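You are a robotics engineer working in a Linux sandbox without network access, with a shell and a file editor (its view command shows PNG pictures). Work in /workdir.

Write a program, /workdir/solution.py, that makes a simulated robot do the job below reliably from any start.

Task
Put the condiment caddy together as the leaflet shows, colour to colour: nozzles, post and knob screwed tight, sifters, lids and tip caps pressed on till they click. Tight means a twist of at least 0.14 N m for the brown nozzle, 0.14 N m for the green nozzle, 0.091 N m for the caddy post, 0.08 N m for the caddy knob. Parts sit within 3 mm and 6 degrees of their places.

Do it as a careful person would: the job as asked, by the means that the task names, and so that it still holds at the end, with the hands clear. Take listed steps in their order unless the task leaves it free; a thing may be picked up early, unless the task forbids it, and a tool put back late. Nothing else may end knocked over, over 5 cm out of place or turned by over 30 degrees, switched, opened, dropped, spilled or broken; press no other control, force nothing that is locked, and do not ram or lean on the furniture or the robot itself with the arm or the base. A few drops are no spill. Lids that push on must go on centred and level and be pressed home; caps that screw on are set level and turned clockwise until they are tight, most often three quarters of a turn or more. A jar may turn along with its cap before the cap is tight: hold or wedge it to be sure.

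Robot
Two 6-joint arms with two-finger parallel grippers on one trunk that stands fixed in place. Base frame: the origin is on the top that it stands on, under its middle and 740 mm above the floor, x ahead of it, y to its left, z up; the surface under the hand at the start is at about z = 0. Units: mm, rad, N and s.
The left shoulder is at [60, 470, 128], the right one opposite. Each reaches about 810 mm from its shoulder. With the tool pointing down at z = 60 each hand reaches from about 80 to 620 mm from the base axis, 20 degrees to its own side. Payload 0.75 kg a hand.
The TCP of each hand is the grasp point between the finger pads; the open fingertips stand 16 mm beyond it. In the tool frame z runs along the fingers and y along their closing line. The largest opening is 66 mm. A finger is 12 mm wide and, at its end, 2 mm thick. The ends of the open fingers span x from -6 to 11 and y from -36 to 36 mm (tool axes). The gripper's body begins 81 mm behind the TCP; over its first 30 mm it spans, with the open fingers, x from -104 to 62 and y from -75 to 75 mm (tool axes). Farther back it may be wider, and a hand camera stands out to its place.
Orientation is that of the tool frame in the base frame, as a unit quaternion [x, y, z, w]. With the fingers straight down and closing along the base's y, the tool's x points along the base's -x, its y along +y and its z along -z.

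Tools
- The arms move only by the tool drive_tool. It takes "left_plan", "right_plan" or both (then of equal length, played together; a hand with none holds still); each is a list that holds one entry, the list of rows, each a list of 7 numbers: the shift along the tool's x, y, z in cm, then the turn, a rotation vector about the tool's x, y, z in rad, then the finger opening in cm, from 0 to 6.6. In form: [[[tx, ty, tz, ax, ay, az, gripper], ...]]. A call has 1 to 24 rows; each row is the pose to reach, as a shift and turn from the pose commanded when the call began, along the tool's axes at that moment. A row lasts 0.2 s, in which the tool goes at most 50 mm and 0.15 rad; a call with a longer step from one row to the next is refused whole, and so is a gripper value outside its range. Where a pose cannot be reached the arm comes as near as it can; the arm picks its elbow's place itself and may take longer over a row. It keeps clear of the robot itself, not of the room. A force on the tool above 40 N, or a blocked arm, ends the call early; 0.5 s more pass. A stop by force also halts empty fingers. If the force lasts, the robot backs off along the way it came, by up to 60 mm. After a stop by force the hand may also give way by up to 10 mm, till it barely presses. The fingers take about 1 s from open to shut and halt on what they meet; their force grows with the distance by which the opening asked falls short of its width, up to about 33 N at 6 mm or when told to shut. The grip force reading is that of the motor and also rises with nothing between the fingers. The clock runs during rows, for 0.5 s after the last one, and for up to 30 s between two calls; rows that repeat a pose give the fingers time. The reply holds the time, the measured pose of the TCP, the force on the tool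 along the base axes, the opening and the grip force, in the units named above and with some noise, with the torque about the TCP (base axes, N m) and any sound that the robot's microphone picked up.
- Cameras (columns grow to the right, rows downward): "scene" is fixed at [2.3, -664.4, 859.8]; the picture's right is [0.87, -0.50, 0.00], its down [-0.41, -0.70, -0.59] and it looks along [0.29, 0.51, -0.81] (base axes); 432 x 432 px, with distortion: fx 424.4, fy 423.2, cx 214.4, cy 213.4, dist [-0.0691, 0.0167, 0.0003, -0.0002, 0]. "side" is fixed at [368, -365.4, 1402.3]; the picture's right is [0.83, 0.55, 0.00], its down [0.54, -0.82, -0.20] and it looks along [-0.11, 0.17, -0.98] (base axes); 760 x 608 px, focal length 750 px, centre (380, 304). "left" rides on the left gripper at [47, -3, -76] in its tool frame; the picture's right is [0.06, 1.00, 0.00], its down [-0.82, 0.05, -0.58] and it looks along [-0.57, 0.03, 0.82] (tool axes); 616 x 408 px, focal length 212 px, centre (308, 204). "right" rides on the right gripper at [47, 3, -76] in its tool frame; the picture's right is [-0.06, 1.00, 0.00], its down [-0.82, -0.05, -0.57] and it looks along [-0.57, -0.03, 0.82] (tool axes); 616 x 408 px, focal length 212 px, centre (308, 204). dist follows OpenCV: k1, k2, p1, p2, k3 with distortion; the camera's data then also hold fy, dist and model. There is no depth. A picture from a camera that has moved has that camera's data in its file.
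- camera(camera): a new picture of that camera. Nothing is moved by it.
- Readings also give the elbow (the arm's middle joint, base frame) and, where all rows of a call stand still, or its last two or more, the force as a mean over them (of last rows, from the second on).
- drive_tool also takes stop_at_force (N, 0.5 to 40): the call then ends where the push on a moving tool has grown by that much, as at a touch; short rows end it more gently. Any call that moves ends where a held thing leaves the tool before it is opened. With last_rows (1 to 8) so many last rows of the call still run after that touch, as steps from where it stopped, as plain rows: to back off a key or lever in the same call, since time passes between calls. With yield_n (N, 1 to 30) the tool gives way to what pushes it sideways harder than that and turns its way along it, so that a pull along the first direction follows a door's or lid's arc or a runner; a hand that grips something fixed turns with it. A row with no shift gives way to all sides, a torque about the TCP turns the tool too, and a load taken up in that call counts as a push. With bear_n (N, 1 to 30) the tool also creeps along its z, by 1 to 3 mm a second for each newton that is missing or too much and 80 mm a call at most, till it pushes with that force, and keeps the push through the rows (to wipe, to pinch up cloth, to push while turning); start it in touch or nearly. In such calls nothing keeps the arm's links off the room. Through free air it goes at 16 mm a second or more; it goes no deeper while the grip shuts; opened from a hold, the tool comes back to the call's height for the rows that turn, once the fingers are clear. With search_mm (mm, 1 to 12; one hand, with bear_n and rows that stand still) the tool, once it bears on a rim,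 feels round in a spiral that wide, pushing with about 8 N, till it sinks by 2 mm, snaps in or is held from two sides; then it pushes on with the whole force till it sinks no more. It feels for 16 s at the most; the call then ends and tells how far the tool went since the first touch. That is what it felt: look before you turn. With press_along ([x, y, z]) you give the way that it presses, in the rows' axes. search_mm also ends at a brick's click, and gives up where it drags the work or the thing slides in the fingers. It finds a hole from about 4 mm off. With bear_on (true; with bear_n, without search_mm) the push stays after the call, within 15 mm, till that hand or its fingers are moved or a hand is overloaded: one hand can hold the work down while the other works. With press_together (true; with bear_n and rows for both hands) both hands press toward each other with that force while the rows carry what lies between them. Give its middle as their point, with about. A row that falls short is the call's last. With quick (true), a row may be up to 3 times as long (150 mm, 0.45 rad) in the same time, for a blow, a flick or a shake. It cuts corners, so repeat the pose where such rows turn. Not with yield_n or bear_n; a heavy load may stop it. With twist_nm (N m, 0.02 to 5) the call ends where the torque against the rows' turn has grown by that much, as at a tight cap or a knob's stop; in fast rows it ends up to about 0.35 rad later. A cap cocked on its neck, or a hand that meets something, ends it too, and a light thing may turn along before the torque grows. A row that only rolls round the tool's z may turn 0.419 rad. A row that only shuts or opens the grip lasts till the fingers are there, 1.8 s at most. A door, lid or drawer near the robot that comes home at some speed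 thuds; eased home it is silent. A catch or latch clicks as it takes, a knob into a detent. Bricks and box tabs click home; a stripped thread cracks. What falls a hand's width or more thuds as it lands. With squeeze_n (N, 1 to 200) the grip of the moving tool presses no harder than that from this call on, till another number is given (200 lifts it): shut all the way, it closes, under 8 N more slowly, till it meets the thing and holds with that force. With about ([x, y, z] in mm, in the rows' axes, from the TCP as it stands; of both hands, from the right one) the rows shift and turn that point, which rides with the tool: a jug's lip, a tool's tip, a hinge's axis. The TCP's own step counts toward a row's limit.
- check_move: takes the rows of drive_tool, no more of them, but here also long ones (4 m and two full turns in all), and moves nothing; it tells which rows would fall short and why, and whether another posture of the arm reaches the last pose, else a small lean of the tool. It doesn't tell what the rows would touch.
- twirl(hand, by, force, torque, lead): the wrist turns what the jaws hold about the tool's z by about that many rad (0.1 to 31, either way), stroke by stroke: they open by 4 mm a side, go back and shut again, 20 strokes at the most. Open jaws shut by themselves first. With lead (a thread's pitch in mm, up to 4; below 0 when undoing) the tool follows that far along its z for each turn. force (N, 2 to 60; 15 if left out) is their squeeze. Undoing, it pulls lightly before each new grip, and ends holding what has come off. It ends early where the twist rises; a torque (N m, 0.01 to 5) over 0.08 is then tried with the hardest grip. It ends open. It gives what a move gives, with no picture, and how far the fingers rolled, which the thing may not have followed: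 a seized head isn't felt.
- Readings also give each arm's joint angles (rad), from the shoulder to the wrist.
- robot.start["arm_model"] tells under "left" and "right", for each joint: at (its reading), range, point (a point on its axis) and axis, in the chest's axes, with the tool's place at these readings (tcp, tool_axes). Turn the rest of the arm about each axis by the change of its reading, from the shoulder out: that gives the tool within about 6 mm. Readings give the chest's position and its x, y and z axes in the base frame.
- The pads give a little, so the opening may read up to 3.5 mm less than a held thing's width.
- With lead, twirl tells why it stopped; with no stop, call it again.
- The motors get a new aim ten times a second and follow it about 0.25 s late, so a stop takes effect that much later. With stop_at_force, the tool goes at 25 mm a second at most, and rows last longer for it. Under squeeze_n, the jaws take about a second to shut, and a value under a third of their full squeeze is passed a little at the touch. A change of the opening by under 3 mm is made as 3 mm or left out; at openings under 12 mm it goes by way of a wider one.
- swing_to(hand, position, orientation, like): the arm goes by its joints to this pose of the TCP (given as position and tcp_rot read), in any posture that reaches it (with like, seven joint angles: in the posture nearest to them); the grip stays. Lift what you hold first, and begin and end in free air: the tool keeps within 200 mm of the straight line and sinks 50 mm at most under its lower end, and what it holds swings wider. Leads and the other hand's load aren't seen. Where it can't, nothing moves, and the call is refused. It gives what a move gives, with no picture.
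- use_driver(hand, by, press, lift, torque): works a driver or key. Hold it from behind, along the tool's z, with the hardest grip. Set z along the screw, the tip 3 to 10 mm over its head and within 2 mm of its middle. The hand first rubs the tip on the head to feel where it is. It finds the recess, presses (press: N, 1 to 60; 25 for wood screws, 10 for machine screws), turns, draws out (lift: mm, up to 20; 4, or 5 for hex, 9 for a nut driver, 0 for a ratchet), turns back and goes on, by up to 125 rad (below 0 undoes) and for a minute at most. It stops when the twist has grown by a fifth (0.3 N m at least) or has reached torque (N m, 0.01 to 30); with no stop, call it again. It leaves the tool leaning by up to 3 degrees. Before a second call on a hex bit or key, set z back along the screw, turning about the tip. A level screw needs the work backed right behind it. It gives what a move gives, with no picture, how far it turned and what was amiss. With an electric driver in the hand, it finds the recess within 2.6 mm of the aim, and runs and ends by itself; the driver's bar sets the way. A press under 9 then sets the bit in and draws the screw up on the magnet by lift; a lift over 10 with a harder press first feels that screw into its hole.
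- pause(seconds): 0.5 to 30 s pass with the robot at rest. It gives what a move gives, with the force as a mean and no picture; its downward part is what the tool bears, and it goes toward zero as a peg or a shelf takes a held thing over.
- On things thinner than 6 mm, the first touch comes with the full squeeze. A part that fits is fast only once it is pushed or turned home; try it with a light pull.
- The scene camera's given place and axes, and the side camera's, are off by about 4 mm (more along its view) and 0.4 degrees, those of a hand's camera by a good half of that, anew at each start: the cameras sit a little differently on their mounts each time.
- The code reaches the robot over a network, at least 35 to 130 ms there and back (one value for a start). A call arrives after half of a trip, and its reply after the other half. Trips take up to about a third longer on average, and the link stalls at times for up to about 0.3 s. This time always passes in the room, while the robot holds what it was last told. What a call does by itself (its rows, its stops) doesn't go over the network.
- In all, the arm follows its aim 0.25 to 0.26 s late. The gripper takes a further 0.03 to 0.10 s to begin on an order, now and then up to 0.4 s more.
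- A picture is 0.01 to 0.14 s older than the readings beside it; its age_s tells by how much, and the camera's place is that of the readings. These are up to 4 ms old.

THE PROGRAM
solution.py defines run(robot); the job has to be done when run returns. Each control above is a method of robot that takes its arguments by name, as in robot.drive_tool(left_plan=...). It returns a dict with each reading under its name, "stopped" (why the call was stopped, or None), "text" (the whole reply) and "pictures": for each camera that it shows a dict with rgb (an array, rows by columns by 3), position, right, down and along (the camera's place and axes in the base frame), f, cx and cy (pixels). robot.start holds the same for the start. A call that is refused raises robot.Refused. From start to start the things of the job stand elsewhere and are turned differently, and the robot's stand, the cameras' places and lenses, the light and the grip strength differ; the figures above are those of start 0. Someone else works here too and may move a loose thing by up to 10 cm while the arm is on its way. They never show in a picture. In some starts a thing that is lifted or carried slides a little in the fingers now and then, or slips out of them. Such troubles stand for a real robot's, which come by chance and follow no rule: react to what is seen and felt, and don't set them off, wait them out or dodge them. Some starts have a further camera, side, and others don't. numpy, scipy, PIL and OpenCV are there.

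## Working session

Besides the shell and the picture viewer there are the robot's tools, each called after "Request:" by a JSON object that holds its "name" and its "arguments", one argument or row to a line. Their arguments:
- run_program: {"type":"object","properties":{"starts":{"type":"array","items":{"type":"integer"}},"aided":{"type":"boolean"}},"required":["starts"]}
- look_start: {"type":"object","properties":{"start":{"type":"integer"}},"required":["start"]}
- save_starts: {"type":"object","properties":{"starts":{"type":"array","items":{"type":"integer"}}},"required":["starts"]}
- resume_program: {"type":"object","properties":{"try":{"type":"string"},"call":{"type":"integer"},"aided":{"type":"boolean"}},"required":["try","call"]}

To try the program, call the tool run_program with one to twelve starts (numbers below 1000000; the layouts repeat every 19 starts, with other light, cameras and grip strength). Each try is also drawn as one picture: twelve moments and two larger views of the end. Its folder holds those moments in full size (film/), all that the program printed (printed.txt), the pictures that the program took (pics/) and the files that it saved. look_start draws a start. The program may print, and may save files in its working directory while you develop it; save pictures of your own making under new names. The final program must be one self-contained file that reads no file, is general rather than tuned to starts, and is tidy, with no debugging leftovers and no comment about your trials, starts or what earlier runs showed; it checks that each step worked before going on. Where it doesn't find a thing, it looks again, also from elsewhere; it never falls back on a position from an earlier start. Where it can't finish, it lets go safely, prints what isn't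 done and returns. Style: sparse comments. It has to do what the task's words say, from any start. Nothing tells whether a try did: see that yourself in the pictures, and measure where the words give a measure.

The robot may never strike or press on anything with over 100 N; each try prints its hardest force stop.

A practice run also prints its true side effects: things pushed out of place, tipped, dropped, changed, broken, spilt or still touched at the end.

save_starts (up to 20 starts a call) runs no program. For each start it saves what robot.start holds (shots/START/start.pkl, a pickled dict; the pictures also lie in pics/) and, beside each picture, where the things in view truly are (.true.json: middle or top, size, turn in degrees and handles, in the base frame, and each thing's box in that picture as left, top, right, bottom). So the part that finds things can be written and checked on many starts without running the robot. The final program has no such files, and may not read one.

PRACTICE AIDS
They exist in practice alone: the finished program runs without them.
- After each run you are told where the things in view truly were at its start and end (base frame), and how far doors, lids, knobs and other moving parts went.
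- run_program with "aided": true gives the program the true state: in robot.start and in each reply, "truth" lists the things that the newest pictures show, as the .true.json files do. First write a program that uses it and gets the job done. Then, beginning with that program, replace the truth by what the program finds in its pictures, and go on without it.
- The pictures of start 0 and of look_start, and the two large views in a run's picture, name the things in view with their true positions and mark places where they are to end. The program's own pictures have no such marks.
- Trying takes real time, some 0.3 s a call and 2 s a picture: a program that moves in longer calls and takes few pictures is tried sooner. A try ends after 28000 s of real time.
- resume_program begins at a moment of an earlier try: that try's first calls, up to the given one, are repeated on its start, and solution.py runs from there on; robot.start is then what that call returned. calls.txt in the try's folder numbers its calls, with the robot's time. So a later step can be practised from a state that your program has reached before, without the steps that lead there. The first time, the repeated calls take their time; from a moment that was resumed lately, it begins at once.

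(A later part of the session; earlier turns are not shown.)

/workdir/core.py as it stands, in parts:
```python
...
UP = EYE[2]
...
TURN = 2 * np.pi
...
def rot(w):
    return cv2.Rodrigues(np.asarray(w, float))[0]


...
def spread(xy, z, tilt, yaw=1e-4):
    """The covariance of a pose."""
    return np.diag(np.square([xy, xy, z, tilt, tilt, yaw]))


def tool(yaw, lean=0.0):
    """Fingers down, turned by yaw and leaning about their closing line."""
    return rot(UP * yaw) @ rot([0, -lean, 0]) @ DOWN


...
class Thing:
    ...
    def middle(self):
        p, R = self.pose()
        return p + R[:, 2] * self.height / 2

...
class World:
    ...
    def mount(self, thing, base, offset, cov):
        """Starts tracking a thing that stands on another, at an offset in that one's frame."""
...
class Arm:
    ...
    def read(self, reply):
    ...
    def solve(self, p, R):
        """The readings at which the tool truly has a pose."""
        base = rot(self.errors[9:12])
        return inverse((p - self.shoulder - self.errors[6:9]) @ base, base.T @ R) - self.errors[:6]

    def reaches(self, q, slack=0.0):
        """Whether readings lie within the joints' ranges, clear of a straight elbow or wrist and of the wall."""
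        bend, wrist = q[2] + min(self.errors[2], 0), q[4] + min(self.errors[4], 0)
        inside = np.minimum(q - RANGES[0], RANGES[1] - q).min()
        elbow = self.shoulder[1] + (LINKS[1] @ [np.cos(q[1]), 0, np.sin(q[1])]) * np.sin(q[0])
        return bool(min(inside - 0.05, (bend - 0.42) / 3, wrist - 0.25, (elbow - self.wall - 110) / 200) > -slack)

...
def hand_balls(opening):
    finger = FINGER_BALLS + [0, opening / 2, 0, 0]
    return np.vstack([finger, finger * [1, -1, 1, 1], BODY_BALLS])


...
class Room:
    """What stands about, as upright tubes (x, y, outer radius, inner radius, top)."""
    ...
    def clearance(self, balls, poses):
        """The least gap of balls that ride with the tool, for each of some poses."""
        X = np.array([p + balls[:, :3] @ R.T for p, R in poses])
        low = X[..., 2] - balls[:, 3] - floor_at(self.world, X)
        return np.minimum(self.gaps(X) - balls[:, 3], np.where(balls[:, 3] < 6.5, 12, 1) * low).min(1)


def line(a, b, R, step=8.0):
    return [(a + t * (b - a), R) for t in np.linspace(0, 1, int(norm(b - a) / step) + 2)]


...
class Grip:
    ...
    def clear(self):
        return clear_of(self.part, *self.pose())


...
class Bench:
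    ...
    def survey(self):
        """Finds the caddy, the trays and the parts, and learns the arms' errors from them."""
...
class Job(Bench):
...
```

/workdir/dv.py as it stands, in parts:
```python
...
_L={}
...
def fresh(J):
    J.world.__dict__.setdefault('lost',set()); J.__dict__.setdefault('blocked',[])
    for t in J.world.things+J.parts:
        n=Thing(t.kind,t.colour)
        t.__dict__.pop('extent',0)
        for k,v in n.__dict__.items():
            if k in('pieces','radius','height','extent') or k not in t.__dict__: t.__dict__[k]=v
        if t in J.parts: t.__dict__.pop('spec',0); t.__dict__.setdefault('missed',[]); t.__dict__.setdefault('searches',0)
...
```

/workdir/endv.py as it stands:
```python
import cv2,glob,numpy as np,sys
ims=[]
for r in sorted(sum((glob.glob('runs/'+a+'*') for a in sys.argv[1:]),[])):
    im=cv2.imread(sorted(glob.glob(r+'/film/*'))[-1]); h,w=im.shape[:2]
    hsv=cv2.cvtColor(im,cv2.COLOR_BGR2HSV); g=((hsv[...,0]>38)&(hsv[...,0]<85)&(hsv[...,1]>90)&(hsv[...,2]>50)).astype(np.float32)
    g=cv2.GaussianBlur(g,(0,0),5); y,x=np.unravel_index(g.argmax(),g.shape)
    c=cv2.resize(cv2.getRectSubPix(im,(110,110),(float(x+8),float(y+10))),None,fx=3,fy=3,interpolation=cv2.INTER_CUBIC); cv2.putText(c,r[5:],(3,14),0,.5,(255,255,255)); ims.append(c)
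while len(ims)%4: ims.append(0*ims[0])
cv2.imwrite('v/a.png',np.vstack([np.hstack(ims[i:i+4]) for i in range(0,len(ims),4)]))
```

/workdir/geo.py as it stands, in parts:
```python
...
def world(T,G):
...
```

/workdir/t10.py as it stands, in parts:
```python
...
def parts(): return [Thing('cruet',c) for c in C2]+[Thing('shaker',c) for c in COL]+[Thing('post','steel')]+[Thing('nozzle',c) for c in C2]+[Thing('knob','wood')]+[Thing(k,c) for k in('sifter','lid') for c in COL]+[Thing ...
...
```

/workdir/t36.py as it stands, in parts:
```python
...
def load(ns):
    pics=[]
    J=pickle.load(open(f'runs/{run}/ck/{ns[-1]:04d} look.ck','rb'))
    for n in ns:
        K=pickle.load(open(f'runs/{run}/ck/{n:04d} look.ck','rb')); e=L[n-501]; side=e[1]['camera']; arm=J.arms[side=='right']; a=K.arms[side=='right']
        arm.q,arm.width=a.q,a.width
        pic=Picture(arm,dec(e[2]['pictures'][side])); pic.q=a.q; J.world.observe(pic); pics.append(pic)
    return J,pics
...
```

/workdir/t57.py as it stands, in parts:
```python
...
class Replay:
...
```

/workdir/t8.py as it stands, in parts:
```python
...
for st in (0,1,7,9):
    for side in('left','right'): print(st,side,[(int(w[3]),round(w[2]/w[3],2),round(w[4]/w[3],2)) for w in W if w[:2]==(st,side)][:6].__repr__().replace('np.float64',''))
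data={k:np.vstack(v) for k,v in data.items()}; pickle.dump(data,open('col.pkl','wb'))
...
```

```bash
cd /workdir && cat src/a_base.py; cat t57.py dv.py dev.py
```

```text
"""Puts the condiment caddy together as its leaflet shows.

Units are mm, rad and N. The hand cameras track every thing by its outline; one Kalman
filter holds the things' poses together with the errors of the arms' readings.
"""
from collections import namedtuple
from contextlib import suppress
from copy import copy
from functools import partial
from itertools import product

import cv2
import numpy as np
from scipy.spatial.transform import Rotation

EYE = np.eye(3)
UP = EYE[2]
DOWN = np.diag([-1.0, 1.0, -1.0])
TURN = 2 * np.pi


class Trouble(Exception):
    """A step did not work out and may be tried again."""


def rot(w):
    return cv2.Rodrigues(np.asarray(w, float))[0]


def rotvec(R):
    return Rotation.from_matrix(R).as_rotvec()


def norm(v):
    return np.linalg.norm(v, axis=-1)


def unit(v):
    return v / (norm(v)[..., None] + 1e-12)


def heading(a):
    return np.stack([np.cos(a), np.sin(a), 0 * a], -1)


def between(a, b):
    """The smallest rotation that takes direction a to direction b."""
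    axis = np.cross(a, b)
    return rot(unit(axis) * np.arctan2(norm(axis), a @ b))


def spread(xy, z, tilt, yaw=1e-4):
    """The covariance of a pose."""
    return np.diag(np.square([xy, xy, z, tilt, tilt, yaw]))


def tool(yaw, lean=0.0):
    """Fingers down, turned by yaw and leaning about their closing line."""
    return rot(UP * yaw) @ rot([0, -lean, 0]) @ DOWN


# ---------------------------------------------------------------- the things

RINGS = ('red', 'brown', 'green', 'yellow', 'blue', 'grey')
RING_CENTRES = 60 * heading(np.arange(6) * TURN / 6)
BOTTLES = ('shaker', 'cruet')
DECK, RING_TOP = 16.0, 32.0
TRAY_HALF, TRAY_CORNER, TRAY_RIM, TRAY_FLOOR = np.array([118.0, 150.3]), 25.0, 11.1, 4.0

# Outlines as (radius, height), from the foot outward, up and inward.
PROFILES = {name: np.array(points, float) for name, points in {
    'shaker': [(0, 0), (20.7, 0), (20.7, 57.7), (13.5, 57.7), (13.5, 67.6), (11, 68), (11, 20)],
    'cruet': [(0, 0), (20.7, 0), (20.7, 86), (12.5, 99), (11.6, 109.8), (9.2, 110), (9.2, 60)],
    'sifter': [(0, 11.6), (14, 11.6), (14, 0), (20.7, 0), (20.7, 1.5), (17.7, 1.5), (17.7, 13.6), (0, 13.6)],
    'lid': [(0, 17.5), (18.1, 17.5), (18.1, 0), (21, 0), (21, 16.6), (18.2, 20), (0, 20)],
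    'nozzle': [(0, 0), (16.9, 0), (16.8, 14.4), (6.3, 14.4), (3, 34.8), (1.3, 35), (1.3, 20)],
    'tip cap': [(0, 20), (6.8, 20), (6.8, 0), (8.9, 0), (9.2, 20.7), (7.9, 24.9), (0, 25)],
    'post': [(0, 0), (7.5, 0), (7.5, 155), (3, 155), (3, 166.3), (0, 167)],
    'knob': [(0, 0), (11.1, 0), (17.8, 13.8), (17.8, 25.6), (11.1, 32.7), (0, 32.7)],
    'socket': [(12, 0), (12, 35), (9.5, 35), (9.5, 0)],
    'caddy': [(0, 0), (91.8, 0), (91.8, 15.6), (0, 15.6)],
    'stud': [(2.8, 15.6), (2.8, 28), (0, 28)],
    'ring': [(26, 15.6), (26, 32), (22.9, 32), (22.9, 15.6)],
}.items()}

# The tilts, in degrees, at which a fallen thing may come to rest; all others lie level.
TILTS = {'sifter': (104, 180), 'lid': (90, 180), 'nozzle': (90, 124), 'knob': (90, 64, 180)}
# Radii inside and outside of a thing's mouth; a percentile of the brightness inside, and its share that counts as dark.
MOUTHS = {'tip cap': (3, 7.6, 50, 0.62), 'lid': (16.5, 19.5, 25, 0.7), 'sifter': (12.4, 16, 25, 0.7), 'knob': (1.5, 7, 25, 0.7)}

# Up to their shoulders these show what is round them, and their own outline only faintly.
FAINT = ('cruet', 'post')

# Ranges of hue (degrees), saturation and value against the trays' white.
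COLOURS = {
    'red': ((-14, 13), (0.26, 2), (0.2, 2)),
    'brown': ((14, 31), (0.22, 2), (0.12, 0.76)),
    'shiny brown': ((7, 28), (0.065, 0.27), (0.5, 0.92)),
    'wood': ((29, 41), (0.28, 2), (0.35, 2)),
    'yellow': ((42, 62), (0.32, 2), (0.35, 2)),
    'green': ((75, 160), (0.12, 2), (0.12, 2)),
    'blue': ((200, 245), (0.18, 2), (0.15, 2)),
    'grey': ((-99, 399), (-1, 0.17), (0.25, 0.82)),
    'steel': ((-99, 399), (-1, 0.3), (0.2, 2)),
    'white': ((-99, 399), (-1, 0.15), (0.62, 2)),
}

# One finger's outline in the tool frame, its y counted from the pad's face.
FINGER = np.array([(16, 21.2, -24), (8.76, 0.06, 16.76), (-1.23, -0.17, 16.23), (-16.7, 4.25, -24)])


def likeness(rgb, colour):
    """How well white-balanced pixels match a colour, from 0 to 1."""
    hsv = cv2.cvtColor(np.ascontiguousarray(rgb, np.float32), cv2.COLOR_RGB2HSV)
    hsv[..., 0] = (hsv[..., 0] + 60) % 360 - 60
    if colour == 'grey':
        hsv[..., 2] -= 4 * np.clip(rgb[..., 2] - rgb[..., 0] - 0.01, 0, 0.05) * (hsv[..., 2] > 0.6)
    out = 1.0
    for i, ((lo, hi), soft) in enumerate(zip(COLOURS[colour], (4, 0.1, 0.14))):
        out = out * np.clip(0.5 + np.minimum(hsv[..., i] - lo, hi - hsv[..., i]) / soft, 0, 1)
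    return np.maximum(out, likeness(rgb, 'shiny brown')) if colour == 'brown' else out


def turned_edges(profile, eye, step):
    """Points on the edges of a solid of revolution that face an eye.

    Gives places, tangents, outward directions and whether the outline runs there.
    """
    r, z = profile.T
    sides = np.diff(profile, axis=0)
    normals = unit(sides[:, ::-1] * [1, -1])
    out = []
    for j in np.flatnonzero(r[1:-1] > 0) + 1:
        count = int(np.clip(TURN * r[j] / step, 8, 70))
        e = heading(np.arange(count) * TURN / count)
        X = r[j] * e + z[j] * UP
        n1, n2 = (n[0] * e + n[1] * UP for n in normals[j - 1:j + 1])
        f1, f2 = (((eye - X) * n).sum(1) > 0 for n in (n1, n2))
        out.append([a[f1 | f2] for a in (X, np.cross(UP, e), unit(n1 + n2), f1 ^ f2)])
    for j in np.flatnonzero(sides[:, 1] > 0):
        cos = (r[j] + sides[j, 0] / sides[j, 1] * (eye[2] - z[j])) / (norm(eye[:2]) + 1e-9)
        count = min(int(sides[j, 1] / step), 24)
        if abs(cos) < 1 and count:
            t = (np.arange(count)[:, None] + 0.5) / count
            for sign in (-1, 1):
                e = heading(np.arctan2(eye[1], eye[0]) + sign * np.arccos(cos))
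                along = sides[j, 0] * e + sides[j, 1] * UP
                out.append([r[j] * e + z[j] * UP + t * along, unit(along) + 0 * t, e + 0 * t, t[:, 0] > 0])
    return [np.concatenate(a) for a in zip(*out)]


def line_edges(corners, outward, step):
    """The same for straight edges."""
    out = []
    for (a, b), n in zip(corners, outward):
        count = max(int(norm(b - a) / step), 2)
        t = (np.arange(count)[:, None] + 0.5) / count
        out.append([a + t * (b - a), unit(b - a) + 0 * t, n + 0 * t, t[:, 0] > 0])
    return [np.concatenate(a) for a in zip(*out)]


def cuts(profile, X, eye):
    """Which of the lines from points X to the eye cut a solid of revolution."""
    d = eye - X
    (r0, z0), (r1, z1) = profile[:-1].T[:, :, None], profile[1:].T[:, :, None]
    z1 = np.where(z1 == z0, z0 + 0.02, z1)
    slope = (r1 - r0) / (z1 - z0)
    u, v = r0 + slope * (X[:, 2] - z0), slope * d[:, 2]
    a = (d[:, :2] ** 2).sum(1) - v * v
    b = (X[:, :2] * d[:, :2]).sum(1) - u * v
    square = b * b - a * ((X[:, :2] ** 2).sum(1) - u * u)
    root = np.sqrt(np.maximum(square, 0))
    t = np.array([-b - root, -b + root]) / np.where(a == 0, 1e-9, a)
    h = X[:, 2] + t * d[:, 2]
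    return ((square > 0) & (t > 0) & (t < 1) & ((h - z0) * (h - z1) <= 0)).any((0, 1))


class Thing:
    """A rigid thing; its pose is in the base frame, or in the tool frame while it is held."""

    def __init__(self, kind, colour, p=None, R=EYE):
        self.kind, self.colour, self.R = kind, colour, R
        self.p = None if p is None else np.array(p, float)
        self.name = f'{colour} {kind}' if colour in RINGS else kind
        self.hand = self.slot = self.support = None
        self.pieces = [(PROFILES[kind], np.zeros(3), colour)] if kind in PROFILES else []
        self.radius, self.height = PROFILES[kind].max(0) if self.pieces else (norm(TRAY_HALF), TRAY_RIM)
        if kind in FAINT:
            shape = PROFILES[kind]
            self.pieces = [(shape[:3], np.zeros(3), 'faint'), (np.vstack([(0, shape[2, 1] - 2), shape[2:]]), np.zeros(3), colour)]
        if kind == 'caddy':
            self.pieces.append((PROFILES['stud'], np.zeros(3), 'steel'))
            self.pieces += [(PROFILES['ring'], c, name) for c, name in zip(RING_CENTRES, RINGS)]
            self.height = RING_TOP

    @property
    def extent(self):
        return np.hypot(self.radius, self.height / 2)

    def pose(self):
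        if self.hand is None:
            return self.p, self.R
        p, R = self.hand.pose()
        return p + R @ self.p, R @ self.R

    def middle(self):
        p, R = self.pose()
        return p + R[:, 2] * self.height / 2

    def stands(self):
        return self.R[2, 2] > 0.9

    def lies(self):
        return abs(self.R[2, 2]) < 0.7

    def root(self):
        """The thing that this one is fastened to, or itself."""
        return self.support.root() if self.support and self.kind not in BOTTLES else self

    def leeway(self, xy):
        """How a thing may have moved on what it rests on."""
        return spread(xy, 0.1, 0.001, xy / 20 if self.lies() else xy / 90 if self.kind == 'caddy' else 1e-4)

    def edges(self, eye, grain):
        """Edge points in the thing's own frame, an angle apart as an eye sees them, each with its colour."""
        def step(middle):
            return grain * max(norm(eye - middle), 60)

        if self.kind == 'tray':
            ends = [(s * TRAY_HALF[i] * EYE[i] + TRAY_RIM * UP, (TRAY_HALF[1 - i] - TRAY_CORNER) * EYE[1 - i], s * EYE[i])
                    for i in (0, 1) for s in (-1, 1)]
            groups = [(line_edges([(m - h, m + h) for m, h, _ in ends], [e[2] for e in ends], 2 * step(0)), 0, 'white')]
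        elif self.kind == 'fingers':
            fingers = self.hand.finger_outlines()
            groups = [(line_edges([f[i:i + 2] for f in fingers for i in range(3)],
                                  [n for s in (-1, 1) for n in (EYE[0], UP, -s * EYE[1])], step(0)), 0, None)]
        else:
            groups = [(turned_edges(shape, eye - at, step(at + shape[:, 1].mean() * UP)), at, colour)
                      for shape, at, colour in self.pieces]
        rows = [(X + at, T, N, outline, np.full(len(X), colour, object)) for (X, T, N, outline), at, colour in groups]
        return [np.concatenate(a) for a in zip(*rows)]

    def hides(self, X, eye, colours=None, pose=None):
        """Which points lie behind this thing, or behind a piece of it that has their colour."""
        p, R = pose or self.pose()
        line = unit(X - eye)
        offset = p + R[:, 2] * self.height / 2 - eye
        near = norm(offset - (line @ offset)[:, None] * line) < self.extent
        out = np.zeros(len(X), bool)
        for shape, at, colour in self.pieces:
            mine = near if colours is None else near & (colours == colour)
            if mine.any():
                out[mine] |= cuts(shape, (X[mine] - p) @ R - at, (eye - p) @ R - at)
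        return out


# ---------------------------------------------------------------- the arms' geometry

AXES = EYE[[2, 1, 1, 0, 1, 0]]
LINKS = np.array([(0, 0, 0), (59.55, 0, 300), (300, 0, 0), (0, 0, 0), (0, 0, 0), (199.7, 0, 0)])
FLANGE = np.array([(0, 0, 1.0), (0, 1, 0), (-1, 0, 0)])
RANGES = np.array([(-3.05, -1.815, 0.035, -3.05, -1.83, -3.05), (3.05, 1.22, 3.107, 3.05, 2.199, 3.05)])


def forward(q):
    """The tool's pose and the joints' axes and places, from the shoulder."""
    p, R, axes, places = np.zeros(3), EYE, [], []
    for axis, link, angle in zip(AXES, LINKS, q - np.eye(6)[2] * np.pi / 2):
        axes.append(R @ axis)
        places.append(p)
        R = R @ rot(axis * angle)
        p = p + R @ link
    return p, R @ FLANGE, np.array(axes), np.array(places)


def inverse(p, R):
    """Joint angles for a pose, with the elbow up; the arm is stretched if it is too far."""
    wrist = p - LINKS[5, 0] * R[:, 2]
    upper, lower, kink = norm(LINKS[1]), LINKS[2, 0], np.arctan2(LINKS[1, 0], LINKS[1, 2])
    bend = np.arccos(np.clip((wrist @ wrist - upper ** 2 - lower ** 2) / (2 * upper * lower), -1, 1))
    q1 = np.arctan2(wrist[1], wrist[0])
    q2 = np.arctan2(norm(wrist[:2]), wrist[2]) - np.arctan2(lower * np.sin(bend), upper + lower * np.cos(bend)) - kink
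    q3 = bend + kink
    W = (rot(UP * q1) @ rot([0, q2 + q3 - np.pi / 2, 0])).T @ R @ FLANGE.T
    return np.array([q1, q2, q3, np.arctan2(W[1, 0], -W[2, 0]), np.arccos(np.clip(W[0, 0], -1, 1)),
                     np.arctan2(W[0, 1], W[0, 2])])


def refine(q, p, R):
    """Joint angles near q that agree with a pose, whose place is read more finely than they are."""
    at, turned, axes, places = forward(q)
    J = np.c_[np.cross(axes, at - places) / 100, axes].T
    return q + np.linalg.solve(J.T @ J + np.eye(6), J.T @ np.r_[(p - at) / 100, rotvec(R @ turned.T)])


def lags(q):
    """By how much each joint's aim must lead it against gravity, and against friction."""
    p, _, _, places = forward(q)
    far = (norm(places[4, :2]) + norm(p[:2])) / 600 - 1
    return np.array([(0, -11 - 16 * far, -8, 0, 0, 0), (4.5, 8.7 + 5.5 * far, 7.5, 0.3, 0.7, 4)]) / 1000
# replays a run's survey with the present code (same robot replies)
from dv import *
import os
class Replay:
    class Refused(Exception): pass
    def __init__(s,run):
        s.L=getlog(run); s.start=s.rep(0); s.n=0
    def rep(s,n):
        r=dict(s.L[n][2]); r['pictures']={k:dec(v) for k,v in (r.get('pictures') or {}).items()}; return r
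    def next(s,name):
        s.n+=1; assert s.L[s.n][0]==name,(s.n,s.L[s.n][0],name); return s.rep(s.n)
    def camera(s,camera):
        while s.L[s.n+1][0]!='camera' or s.L[s.n+1][1]['camera']!=camera: s.n+=1; s.last=s.rep(s.n); [a.read(s.last) for a in s.arms if a.side==camera and 'right_tcp_rot' in s.last]
        return s.next('camera')
for run in sys.argv[1:]:
    R=Replay(run); J=Job(R); R.arms=J.arms; core.travel=lambda *a,**k:None
    c0=core.candidates; S={}
    def cand(w,pics,t,g,*a):
        c=c0(w,pics,t,g,*a); S[t.name]=[round(float(x[0]),2) for x in c[:1]]+[round(float(x[0]),2) for x in c if norm(x[1]-c[0][1])>30][:1]+[x[1].round()[:2].tolist() for x in c if norm(x[1]-c[0][1])>30][:1]; return c
    core.candidates=cand; t0=time.time()
    try: J.survey()
    except Exception as e: print('ERR',repr(e))
    core.candidates=c0
    print(run,round(time.time()-t0),'trays',[t.p.round()[:2].tolist() for t in J.world.things if t.kind=='tray'],'missing',[t.name for t in J.parts if t not in J.world.things],'low',{k:v for k,v in S.items() if not v or v[0]<.56 or len(v)>2 and v[1]>v[0]-.15})
    import dv; dv._L.clear()
# offline helpers
import numpy as np, cv2, types, time, sys
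import core
from core import *
from dev0 import read_log, dec
from mont import mont
np.set_printoptions(suppress=True,precision=2,linewidth=200)
def overlay(world,pic,sc=2,things=None):
    im=cv2.resize((np.clip(pic.plain*200,0,255)).astype(np.uint8)[...,::-1],None,fx=sc,fy=sc,interpolation=cv2.INTER_CUBIC)
    c=cv2.findContours(cv2.resize(1-pic.free,None,fx=sc,fy=sc,interpolation=cv2.INTER_NEAREST),cv2.RETR_LIST,cv2.CHAIN_APPROX_SIMPLE)[0]
    cv2.drawContours(im,c,-1,(0,160,255),1)
    for t in things or world.things:
        if t.hand not in (None,pic.arm): continue
        p,R=world.pose_in(pic,t)
        e=Edges(pic,t,p,R,[o for o in world.things if o is not t and o.pieces],np.zeros((6,6)))
        if e.count<10: continue
        m=e.match(np.zeros(6),.9).max(1)
        for u,k in zip(e.uv,m): cv2.circle(im,tuple(((u+.5)*sc*16-8).astype(int)),14,(255,0,255) if k>.4 else (255,255,0),-1,cv2.LINE_AA,4)
    return im
def truth(rep):
    out={}
    for t in rep.get('truth') or []:
        w=t['name'].split(); n='caddy' if 'caddy' in w and len(w)==2 and w[1]=='caddy' else w[0]+' '+('tip cap' if w[-1]=='cap' else w[-1])
        out[n]=t
    return out
def offline(run):
    L=read_log(run); st=dict(L[0][2]); st['pictures']={k:dec(v) for k,v in st['pictures'].items()}
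    robot=types.SimpleNamespace(start=st); arms={s:Arm(robot,s) for s in('left','right')}
    return L,arms,World(list(arms.values()))
import pickle, glob
_L={}
def getlog(run):
    if run not in _L: _L[run]=read_log('runs/'+run)
    return _L[run]
def fresh(J):
    J.world.__dict__.setdefault('lost',set()); J.__dict__.setdefault('blocked',[])
    for t in J.world.things+J.parts:
        n=Thing(t.kind,t.colour)
        t.__dict__.pop('extent',0)
        for k,v in n.__dict__.items():
            if k in('pieces','radius','height','extent') or k not in t.__dict__: t.__dict__[k]=v
        if t in J.parts: t.__dict__.pop('spec',0); t.__dict__.setdefault('missed',[]); t.__dict__.setdefault('searches',0)
def looks(run):
    return sorted(int(f.split('/')[-1][:4]) for f in glob.glob(f'runs/{run}/ck/* look.ck'))
def ckload(run,n):
    L=getlog(run); J=pickle.load(open(f'runs/{run}/ck/{n:04d} look.ck','rb')); fresh(J)
    side=L[n][1]['camera']; arm=J.arms[side=='right']
    pic=Picture(arm,dec(L[n][2]['pictures'][side])); pic.q=arm.q
    T={}
    for k in range(max(n-0,0),n+1): T.update(truth(L[k][2]))
    return J,pic,T
def loadpics(run,ns,first=0):
    L=getlog(run); pics=[]
    J=pickle.load(open(f'runs/{run}/ck/{ns[-1]:04d} look.ck','rb')); fresh(J)
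    for n in ns:
        K=pickle.load(open(f'runs/{run}/ck/{n:04d} look.ck','rb')); e=L[n-first]; side=e[1]['camera']; arm=J.arms[side=='right']; a=K.arms[side=='right']
        arm.q,arm.width=a.q,a.width
        pic=Picture(arm,dec(e[2]['pictures'][side])); pic.q=a.q; J.world.observe(pic); pics.append(pic)
    return J,pics
# development harness: logs and checkpoints round core
import sys, os, pickle, time, traceback, functools
sys.path.insert(0,'/workdir')
import numpy as np, cv2
import core
from core import *
from dv import overlay, truth
from dev0 import Log
class Count(Log):
    def __init__(s,robot):
        s.truth={}; super().__init__(robot); s.n=0
    def _put(s,name,kw,rep):
        s.__dict__['n']=s.__dict__.get('n',-1)+1; s.truth.update(truth(rep)); s.t=rep.get('t',s.__dict__.get('t',0)); super()._put(name,kw,rep)
G={'depth':0}
def log(*a):
    G['f'].write(f"{G['robot'].n:4d} {G['robot'].t:6.1f} "+'  '*G['depth']+' '.join(str(x) for x in a)+'\n'); G['f'].flush()
def save(J,name):
    r=J.arms[0].robot; pic=J.__dict__.pop('picture',None); reps=[a.reply for a in J.arms]
    for a in J.arms: a.robot=None; a.reply={k:v for k,v in a.reply.items() if k!='pictures'}
    os.makedirs('ck',exist_ok=True); pickle.dump(J,open(f'ck/{r.n:04d} {name}.ck','wb'))
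    for a,rep in zip(J.arms,reps): a.robot=r; a.reply=rep
    J.picture=pic
def extra(rep):
    return [l for l in rep['text'].split('\n') if l and not l.startswith(('left_','right_','chest','t:','left joints','right joints','truth'))]
def brief(x):
    if isinstance(x,Thing): return x.name
    if isinstance(x,Arm): return x.side
    if isinstance(x,Grip): return f'Grip({x.arm.side},{x.part.name},yaw {x.yaw:.2f},lean {x.lean:.2f},open {x.opening})'
    if isinstance(x,np.ndarray): return str(x.round(1)) if x.size<8 else '..'
    if isinstance(x,(float,np.floating)): return f'{x:.2f}'
    if isinstance(x,(list,tuple)): return '['+','.join(brief(y) for y in x[:5])+']'
    if isinstance(x,(int,bool,np.bool_,str)): return str(x)
    return ''
def trace(cls,name):
    f=getattr(cls,name)
    def g(self,*a,**k):
        log('>',name,*[brief(x) for x in a]); G['depth']+=1
        try: r=f(self,*a,**k)
        except Trouble as e: log('TROUBLE',e); raise
        finally: G['depth']-=1
        if brief(r): log('=',name,brief(r))
        return r
    setattr(cls,name,g)
def hook():
    for n in 'search adopt clearing_grip good_grip grasp lift lower withdraw set_down'.split(): trace(Bench,n)
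    for n in 'review stand_up in_place check_caddy insert bear_on click regrip tighten screw screw_nozzle recover put_away'.split(): trace(Job,n)
    send=Arm.send
    def send2(a,aims,**k):
        r=send(a,aims,**k); p,R=a.pose(); h=a.held
        log(a.side[0],len(aims),p.round(1),'tilt',np.degrees(R[:2,2]).round(1),'q6 %.2f'%a.q[5],'F',a.force.round(1),'T',a.twist,'w',a.width,k or '',*extra(a.reply)); return r
    Arm.send=send2
    look=Bench.look
    def look2(J,arm,focus=None):
        if G['robot'].n>G.get('cap',1500): raise RuntimeError('call cap')
        snap=arm.snap; 
        def s2():
            pic=snap(); del arm.snap; save(J,'look'); return pic
        arm.snap=s2
        Q=look(J,arm,focus); log('LOOK',{t.name:round(float(q),2) for t,q in Q.items() if q is not None and t.kind!='tray'})
        os.makedirs('ov',exist_ok=True); cv2.imwrite(f"ov/{G['robot'].n:04d}.jpg",overlay(J.world,J.picture,2),[1,88]); return Q
    Bench.look=look2
    track=World.track
    def track2(W,pic,t,*a):
        p0,R0=t.p,t.R; q=track(W,pic,t,*a)
        if a and norm(t.p-p0)>0: log('RECAPTURED',t.name,q,p0.round(1),'->',t.p.round(1))
        if t.hand and t.pieces: log('in hand',t.name,q and round(float(q),2),p0.round(1),'->',t.p.round(1),'axis',np.degrees(R0[:2,2]).round(1),'->',np.degrees(t.R[:2,2]).round(1))
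        return q
    World.track=track2
    install=Job.install
    def install2(J,part):
        save(J,'install '+part.name); log('=== install',part.name); n=G['robot'].n
        install(J,part)
        s=f'{part.name} seated; calls {n}-{G["robot"].n} t {G["robot"].t:.0f} off {(part.p-part.seat()).round(1)}'; log(s); print(s)
    Job.install=install2
    survey=Bench.survey
    def survey2(J):
        survey(J); save(J,'survey'); T=G['robot'].truth
        log('errors',[np.degrees(a.errors[:6]).round(1) for a in J.arms])
        for t in J.world.things: log(t.name,t.middle().round(1),t.R[:,2].round(2),T.get(t.name,{}).get('centre',''))
        print('missing after survey',[t.name for t in J.parts if t not in J.world.things])
    Bench.survey=survey2
def go(robot,ck=None,only=None,last=None):
    robot=Count(robot); G['robot']=robot; G['f']=open('log.txt','w'); hook()
    try:
        if ck is None and only is None: return core.run(robot)
        if ck:
            J=pickle.load(open(ck,'rb')); robot.n=int(os.path.basename(ck)[:4])
            for a in J.arms: a.robot=robot
            import dv; dv.fresh(J)
        else:
            J=Job(robot); J.survey()
        if callable(only): return only(J)
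        for part in J.parts:
            if not part.done and (only is None or part.name in only or part.kind in only) and (part.base is J.caddy or part.base.done): J.attempt(partial(J.install,part),3,lambda:part.done)
        J.finish()
    except Exception: traceback.print_exc(file=sys.stdout)
    finally: print('cpu',round(time.process_time()))
```

```bash
cd /workdir && ls runs/041_start107 runs/041_start107/film | head -40; ls runs/041_start107/pics | wc -l; cat runs/041_start107/printed.txt; OMP_NUM_THREADS=1 python3 endv.py 041; cat drop.py; df -h . | tail -1
```

```text
runs/041_start107:
calls.txt
film
film.png
pics
printed.txt
solution.py

runs/041_start107/film:
00_0s.png
01_51s.png
02_98s.png
03_139s.png
04_223s.png
05_308s.png
06_474s.png
07_653s.png
08_805s.png
09_940s.png
10_1159s.png
11_1292s.png
410
Setback: no hand can get at the brown tip cap.
Setback: no hand can get at the brown tip cap.
Setback: no hand can get at the brown tip cap.
Setback: no hand can get at the brown tip cap.
Setback: no hand can get at the brown tip cap.
Not done: brown tip cap.
import sys,os; sys.path.insert(0,'/workdir')
import dev, numpy as np
from core import *
def show(name): print('   truth',name,[{k:v for k,v in t.items() if k in('centre','tilt','yaw','axis')} for k,t in dev.G['robot'].truth.items() if k==name])
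def drop(J,part,lean,h=6,pre=0,spot=None,k=0):
    J.bring_near()
    for _ in range(3):
        if part not in J.world.things: J.search(part)
        g=J.plan_grip(part,J.arms,[pre,-pre]) or J.plan_grip(part,J.arms,[pre,-pre],-3)
        if not g: raise Trouble('no grip for the test')
        if J.grasp(g): break
    arm=g.arm; J.lift(arm,part); room=Room(J.world); opts=[]
    spots=[spot] if spot is not None else [np.array([x,y*arm.sign,0.]) for x in (150,200,250,300,350) for y in (0,60,120,200,280)]
    for s in spots:
        s=s.copy(); s[2]=floor_at(J.world,s)
        for yaw in YAWS[::2]:
            for l in ({lean,-lean}):
                R=tool(yaw,l); b=thing_balls(part,R@part.p,R@part.R); mid=R@(part.p+part.R[:,2]*part.height/2)
                p=s-mid*[1,1,0]+(h-(b[:,2]-b[:,3]).min())*UP
                if pre and (R@part.R)[2,2]>-.2: continue
                if all(arm.reaches(arm.solve(at,R),-.03) for at in (p,p+60*UP)):
                    gap=min(room.clearance(hand_balls(60),[(p,R)])[0]*3,room.gaps(s+5*UP)-part.height/2)
                    opts.append((gap,p,R))
    opts.sort(key=lambda o:-o[0])
    for gap,p,R in opts[k:k+8]:
        try: travel(J.world,arm,p,R); break
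        except Trouble as e: print('   ',e)
    arm.grip(60); arm.send([arm.aim]*8); print('dropped',part.name,round(gap),arm.sounds[-1:]); J.look(arm); show(part.name)
    raise Trouble('dropped')
class Enough(Exception): pass
def go(robot,PLAN,cap=330):
    look=Bench.look
    def look2(J,*a):
        if dev.G['robot'].n>cap: raise Enough
        return look(J,*a)
    Bench.look=look2
    def exp(J):
        for name,*how in PLAN[os.getcwd().split('start')[-1]]:
            part=[t for t in J.parts if t.name==name][0]
            if how: J.attempt(partial(drop,J,part,*how),1)
            if not(part.base is J.caddy or part.base.done):
                with suppress(Trouble):
                    J.search(part); arm=max(J.arms,key=lambda a:a.spare(part.p)); arm.opening=55
                    for z,yaw in ((90,0),(50,0),(50,1)): J.view(arm,part.p+z*UP,yaw,part)
                continue
            J.attempt(partial(J.install,part),2,lambda:part.done)
            if not part.done: print('FAILED',name)
            show(name)
        J.attempt(J.review,1)
    dev.go(robot,only=exp)
/dev/vda        252G   11G   72G  13% /
```

View /workdir/v/a.png

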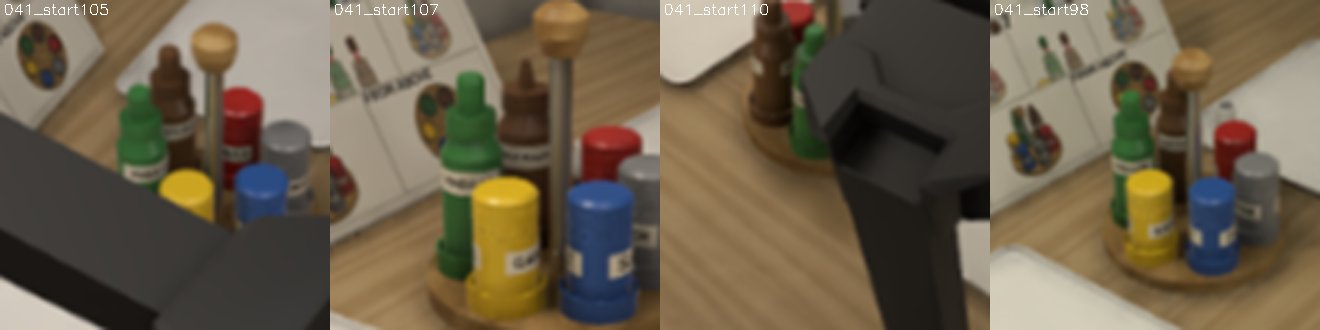

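```bash
cd /workdir && ls runs/041_start107/pics | grep png | sed -n '150,210p' | tr '\n' ' '; ls runs/039_start1076; python3 -c "print(1076%19)"; ls shots | tr '\n' ' '
```

```text
694_right.png 702_right.png 716_right.png 730_right.png 732_right.png 753_right.png 756_left.png 759_left.png 765_left.png 767_left.png 777_left.png 780_right.png 782_right.png 786_right.png 788_right.png 799_right.png 801_right.png 803_right.png 808_right.png 810_right.png 813_right.png 828_right.png 833_right.png 835_right.png 838_right.png 843_right.png 845_right.png 847_right.png 852_right.png 854_right.png 856_right.png 861_right.png 863_right.png 866_right.png 871_right.png 873_right.png 875_right.png 879_right.png 882_right.png 885_right.png 897_right.png 909_right.png 919_right.png 929_right.png 949_right.png 952_left.png 954_left.png 958_left.png 960_left.png 970_left.png 973_right.png 975_right.png 980_right.png 983_right.png 985_right.png 998_right.png calls.txt
film
film.png
log.pkl
log.txt
ov
pics
printed.txt
solution.py
12
0 1 10 1000 1001 1002 1003 1004 1005 1006 1007 1008 1009 1010 1011 1012 1013 1014 1015 1016 1017 1018 1019 1020 1021 1022 1023 1024 1025 1026 1027 1028 1029 1030 1031 1032 1033 1034 1035 1036 1037 1038 1039 1040 1041 1042 1043 1044 1045 1046 1047 1048 1049 1050 1051 1052 1053 1054 1055 1056 1057 1058 1059 1060 1061 1062 1063 1064 1065 1066 1067 1068 1069 1070 1071 1072 1073 1074 1075 1076 1077 1078 11 113 12 13 14 15 16 17 18 2 3 4 5 6 7 8 9 
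```

```bash
cd /workdir && P=runs/041_start107/pics; python3 mont.py v/a.png 2 1.3 $P/833_right.png $P/835_right.png $P/838_right.png $P/875_right.png; cat ./mont.py
```

```text
import sys, cv2, numpy as np
def mont(ims, out, cols=2, scale=1.0, labels=None):
    ims=[cv2.imread(m) if isinstance(m,str) else m for m in ims]
    ims=[cv2.resize(np.ascontiguousarray(m),None,fx=scale,fy=scale,interpolation=cv2.INTER_CUBIC if scale>1 else cv2.INTER_AREA) for m in ims]
    h=max(m.shape[0] for m in ims); w=max(m.shape[1] for m in ims)
    rows=(len(ims)+cols-1)//cols
    o=np.zeros((rows*h,cols*w,3),np.uint8)
    for i,m in enumerate(ims):
        r,c=divmod(i,cols); o[r*h:r*h+m.shape[0],c*w:c*w+m.shape[1]]=m
        if labels: cv2.putText(o,str(labels[i]),(c*w+4,r*h+16),0,0.55,(0,255,255),1,cv2.LINE_AA)
    cv2.imwrite(out,o)
if __name__=='__main__':
    out,cols,scale=sys.argv[1],int(sys.argv[2]),float(sys.argv[3])
    mont(sys.argv[4:],out,cols,scale,[a.split('/')[-1] for a in sys.argv[4:]])
```

View /workdir/v/a.png

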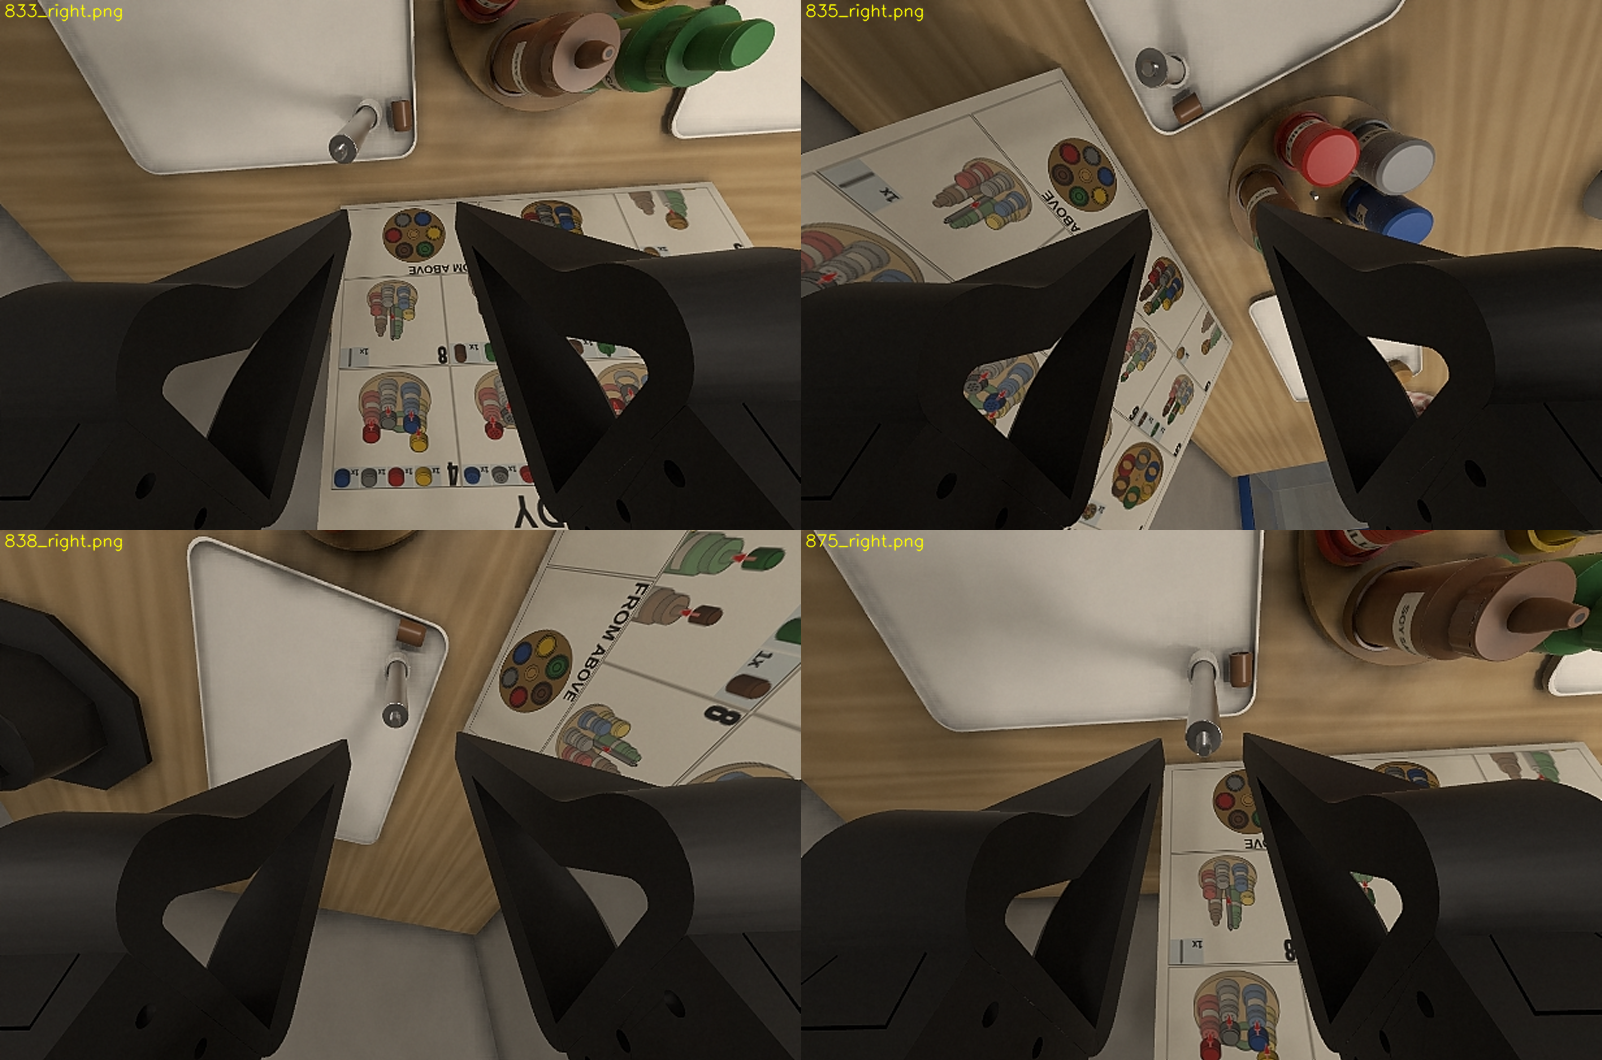

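```bash
cd /workdir && cat > t60.py <<'E'
# saves a survey Job from a survey-only run's log
from dv import *
import sys,pickle
src=open('t57.py').read().split('for run in sys.argv')[0]; exec(src)
for run in sys.argv[1:]:
    R=Replay(run); J=Job(R); R.arms=J.arms; core.travel=lambda *a,**k:None
    J.survey(); J.__dict__.pop('picture',None)
    for a in J.arms: a.robot=None; a.reply={k:v for k,v in a.reply.items() if k!='pictures'}
    pickle.dump(J,open(f'sv_{int(run.split("start")[1])%19}.ck','wb'))
    print(run,int(run.split("start")[1])%19,[t.name for t in J.parts if t not in J.world.things])
    import dv; dv._L.clear()
E
OMP_NUM_THREADS=1 python3 t60.py 039_start1076; ls -d runs/*/ck/*survey.ck | head -40; python3 - <<'E'
import json,glob
for s in ('12','1076','1000','1019','1038','1057'):
    for f in glob.glob(f'/workdir/shots/{s}/pics/*scene*.true.json'):
        d=json.load(open(f)); 
        d=d if isinstance(d,list) else d.get('things',d)
        print(s,[ {k:v for k,v in t.items() if k!='box'} for t in d if 'brown' in t['name'] and 'cap' in t['name']])
E
```

```text
039_start1076 12 []
runs/022_start15/ck/0020 survey.ck
runs/022_start5/ck/0020 survey.ck
runs/022_start7/ck/0020 survey.ck
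runs/023_start0/ck/0022 survey.ck
runs/023_start15/ck/0022 survey.ck
runs/023_start5/ck/0022 survey.ck
runs/023_start7/ck/0022 survey.ck
runs/024_start1/ck/0022 survey.ck
runs/024_start11/ck/0022 survey.ck
runs/024_start3/ck/0022 survey.ck
runs/024_start6/ck/0022 survey.ck
runs/025_start21/ck/0022 survey.ck
runs/025_start42/ck/0022 survey.ck
runs/025_start65/ck/0022 survey.ck
runs/025_start85/ck/0022 survey.ck
runs/030_start10/ck/0022 survey.ck
runs/030_start12/ck/0022 survey.ck
runs/030_start13/ck/0022 survey.ck
runs/030_start14/ck/0022 survey.ck
runs/031_start24/ck/0022 survey.ck
runs/031_start49/ck/0022 survey.ck
runs/031_start54/ck/0022 survey.ck
runs/031_start74/ck/0022 survey.ck
runs/032_start29/ck/0022 survey.ck
runs/032_start31/ck/0022 survey.ck
runs/032_start32/ck/0022 survey.ck
runs/032_start33/ck/0022 survey.ck
runs/033_start32/ck/0022 survey.ck
runs/033_start33/ck/0022 survey.ck
runs/033_start48/ck/0022 survey.ck
runs/033_start67/ck/0022 survey.ck
runs/034_start101/ck/0022 survey.ck
runs/034_start102/ck/0022 survey.ck
runs/034_start109/ck/0022 survey.ck
runs/034_start113/ck/0024 survey.ck
runs/040_start1007/ck/0022 survey.ck
runs/040_start1058/ck/0022 survey.ck
runs/040_start1065/ck/0022 survey.ck
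runs/040_start113/ck/0022 survey.ck
12 [{'name': 'brown tip cap', 'centre': [428.0, -279.0, 13.0], 'size': [19.0, 19.0, 25.0], 'yaw': -178.0, 'tilt': 89, 'foot_top_z': [4.0, 23.0]}]
1076 [{'name': 'brown tip cap', 'centre': [428.0, -279.0, 13.0], 'size': [19.0, 19.0, 25.0], 'yaw': -178.0, 'tilt': 89, 'foot_top_z': [4.0, 23.0]}]
1000 [{'name': 'brown tip cap', 'centre': [428.0, -279.0, 13.0], 'size': [19.0, 19.0, 25.0], 'yaw': -178.0, 'tilt': 89, 'foot_top_z': [4.0, 23.0]}]
1019 [{'name': 'brown tip cap', 'centre': [428.0, -279.0, 13.0], 'size': [19.0, 19.0, 25.0], 'yaw': -178.0, 'tilt': 89, 'foot_top_z': [4.0, 23.0]}]
1038 [{'name': 'brown tip cap', 'centre': [428.0, -279.0, 13.0], 'size': [19.0, 19.0, 25.0], 'yaw': -178.0, 'tilt': 89, 'foot_top_z': [4.0, 23.0]}]
1057 [{'name': 'brown tip cap', 'centre': [428.0, -279.0, 13.0], 'size': [19.0, 19.0, 25.0], 'yaw': -178.0, 'tilt': 89, 'foot_top_z': [4.0, 23.0]}]
```

```bash
cd /workdir && for r in 030_start12 032_start31; do echo == $r; cat runs/$r/printed.txt | grep -v seated | head; awk '/=== install brown tip cap/{f=1} /=== install post/{f=0} f' runs/$r/log.txt | grep -E '>|=|TROUBLE' | cut -c1-150 | head -40; done; ls runs/032_start31/ck | grep -E 'install'| tail -5
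```

```text
== 030_start12
missing after survey []
Setback: no clear way for the left arm.
Setback: no clear way for the right arm.
cpu 18
== 032_start31
missing after survey []
dropped green cruet 30 []
   truth green cruet [{'centre': [156.0, 270.0, 21.0], 'yaw': 89.0, 'tilt': 90}]
Setback: dropped.
   truth green cruet [{'centre': [394.0, -117.0, 71.0], 'yaw': -30.0, 'tilt': 0}]
dropped green nozzle -7 []
   truth green nozzle []
Setback: dropped.
Setback: no hand can get at the green nozzle.
Setback: no hand can get at the green nozzle.
0039 install green cruet.ck
0109 install green nozzle.ck
0119 install green nozzle.ck
0128 install green nozzle.ck
```

```bash
cd /workdir && python3 - <<'E'
import json,glob
for s in range(19):
    T={}
    for k in (s,)+tuple(n for n in range(1000,1079) if n%19==s):
      for f in glob.glob(f'/workdir/shots/{k}/pics/*.true.json'):
        d=json.load(open(f)); d=d if isinstance(d,list) else d.get('things',d)
        for t in d: T[t['name']]=t
    print(s,len(T),[(n,t['centre'][:2],t['tilt']) for n,t in T.items() if t.get('tilt',0)>10])
E
cat > t61.py <<'E'
from dv import *
def load(f):
    J=pickle.load(open(f,'rb')); fresh(J); return J
def upto(J,name):
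    for p in J.parts:
        if p.name==name: return p
        J.world.mount(p,p.base,p.offset,spread(.2,.4,.003)); p.done=True
if __name__=='__main__':
  for late,nopost in((0,0),(1,0),(1,1)):
    J=load('sv_12.ck'); part=[t for t in J.parts if t.name=='brown tip cap'][0]
    if late: upto(J,part.name)
    post=J.parts[-2]
    room=Room(J.world,[part]+[post]*nopost); ax=part.R[:,2]; h=np.arctan2(ax[1],ax[0]); arm=J.arms[1]
    if not late: print(part.middle(),ax,post.p,[(t.p,t.R[:2,0]) for t in room.trays],room.back)
    out=[]
    for yaw,lean,side,sp in product(np.arange(4)*TURN/4,np.arange(-4,5)*.2,(0,),(8,14)):
        R=tool(h+yaw,lean)@rot([side,0,0]); end=abs(np.sin(yaw))>.5
        p=part.middle()-R@np.array([3.7,0,11.8]); op=(25 if end else 17.5)+sp
        top=p-35*R[:,2]
        if all(arm.reaches(arm.solve(at,R)) for at in(p,top,p+20*UP)):
            B=hand_balls(op); g=room.clearance(B,line(p,top,R)).min()
            k=np.argmin([room.clearance(B[i:i+1],line(p,top,R)).min() for i in range(len(B))])
            out.append((round(g,1),round(yaw,2),round(lean,1),side,sp,B[k].tolist()))
    print(late,nopost); [print('  ',o) for o in sorted(out,reverse=True)[:6]]
E
OMP_NUM_THREADS=1 python3 t61.py | sed 's/np.float64//g'
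```

```text
0 16 []
1 16 []
2 16 [('brown tip cap', [284.0, -440.0], 89)]
3 16 []
4 16 []
5 16 []
6 16 []
7 16 [('brown tip cap', [282.0, -204.0], 89)]
8 16 []
9 16 [('brown tip cap', [263.0, -439.0], 89)]
10 16 [('brown tip cap', [281.0, -284.0], 89)]
11 16 [('brown tip cap', [296.0, -245.0], 89)]
12 16 [('brown tip cap', [428.0, -279.0], 89)]
13 16 [('brown tip cap', [255.0, -423.0], 89)]
14 16 []
15 16 [('brown tip cap', [267.0, -447.0], 90)]
16 16 [('brown tip cap', [245.0, -225.0], 89)]
17 16 []
18 16 []
[ 430.75 -280.81   13.26] [ 1. -0.  0.] [ 423.66 -314.79    3.95] [(array([351.35, 133.73,   0.01]), array([1., 0.])), (array([ 353.46, -416.69,   -0.  ]), array([1., 0.]))] 487.06038042265857
0 0
   ((2.1), (1.57), (-0.4), 0, 8, [-1.0, -19.5, 8.0, 3.0])
   ((1.5), (4.71), (0.6), 0, 8, [8.0, 19.5, 8.0, 3.0])
   ((1.5), (1.57), (-0.4), 0, 14, [-1.0, -22.5, 8.0, 3.0])
   ((1.2), (1.57), (-0.6), 0, 8, [-1.0, -19.5, 8.0, 3.0])
   ((0.9), (4.71), (0.8), 0, 8, [8.0, 19.5, 8.0, 3.0])
   ((0.8), (4.71), (0.6), 0, 14, [8.0, 22.5, 8.0, 3.0])
1 0
   ((-7.3), (1.57), (0.0), 0, 14, [22.0, 0.0, -100.0, 17.0])
   ((-7.3), (1.57), (0.0), 0, 8, [22.0, 0.0, -100.0, 17.0])
   ((-7.9), (3.14), (0.4), 0, 14, [-5.0, 24.25, -12.0, 7.5])
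   ((-7.9), (3.14), (0.4), 0, 8, [-5.0, 21.25, -12.0, 7.5])
   ((-9.6), (0.0), (0.6), 0, 8, [6.0, 64.0, -92.0, 17.0])
   ((-10.8), (0.0), (0.6), 0, 14, [-8.0, -28.25, -24.0, 10.0])
1 1
   ((4.1), (1.57), (0.2), 0, 8, [0.5, -17.8, 14.5, 1.8])
   ((4.0), (4.71), (0.0), 0, 8, [7.5, 17.8, 14.5, 1.8])
   ((3.8), (1.57), (0.4), 0, 8, [0.5, -17.8, 14.5, 1.8])
   ((3.6), (4.71), (0.2), 0, 8, [8.0, 19.5, 8.0, 3.0])
   ((3.5), (4.71), (-0.2), 0, 8, [7.5, 17.8, 14.5, 1.8])
   ((3.4), (4.71), (-0.4), 0, 8, [7.5, 17.8, 14.5, 1.8])
```

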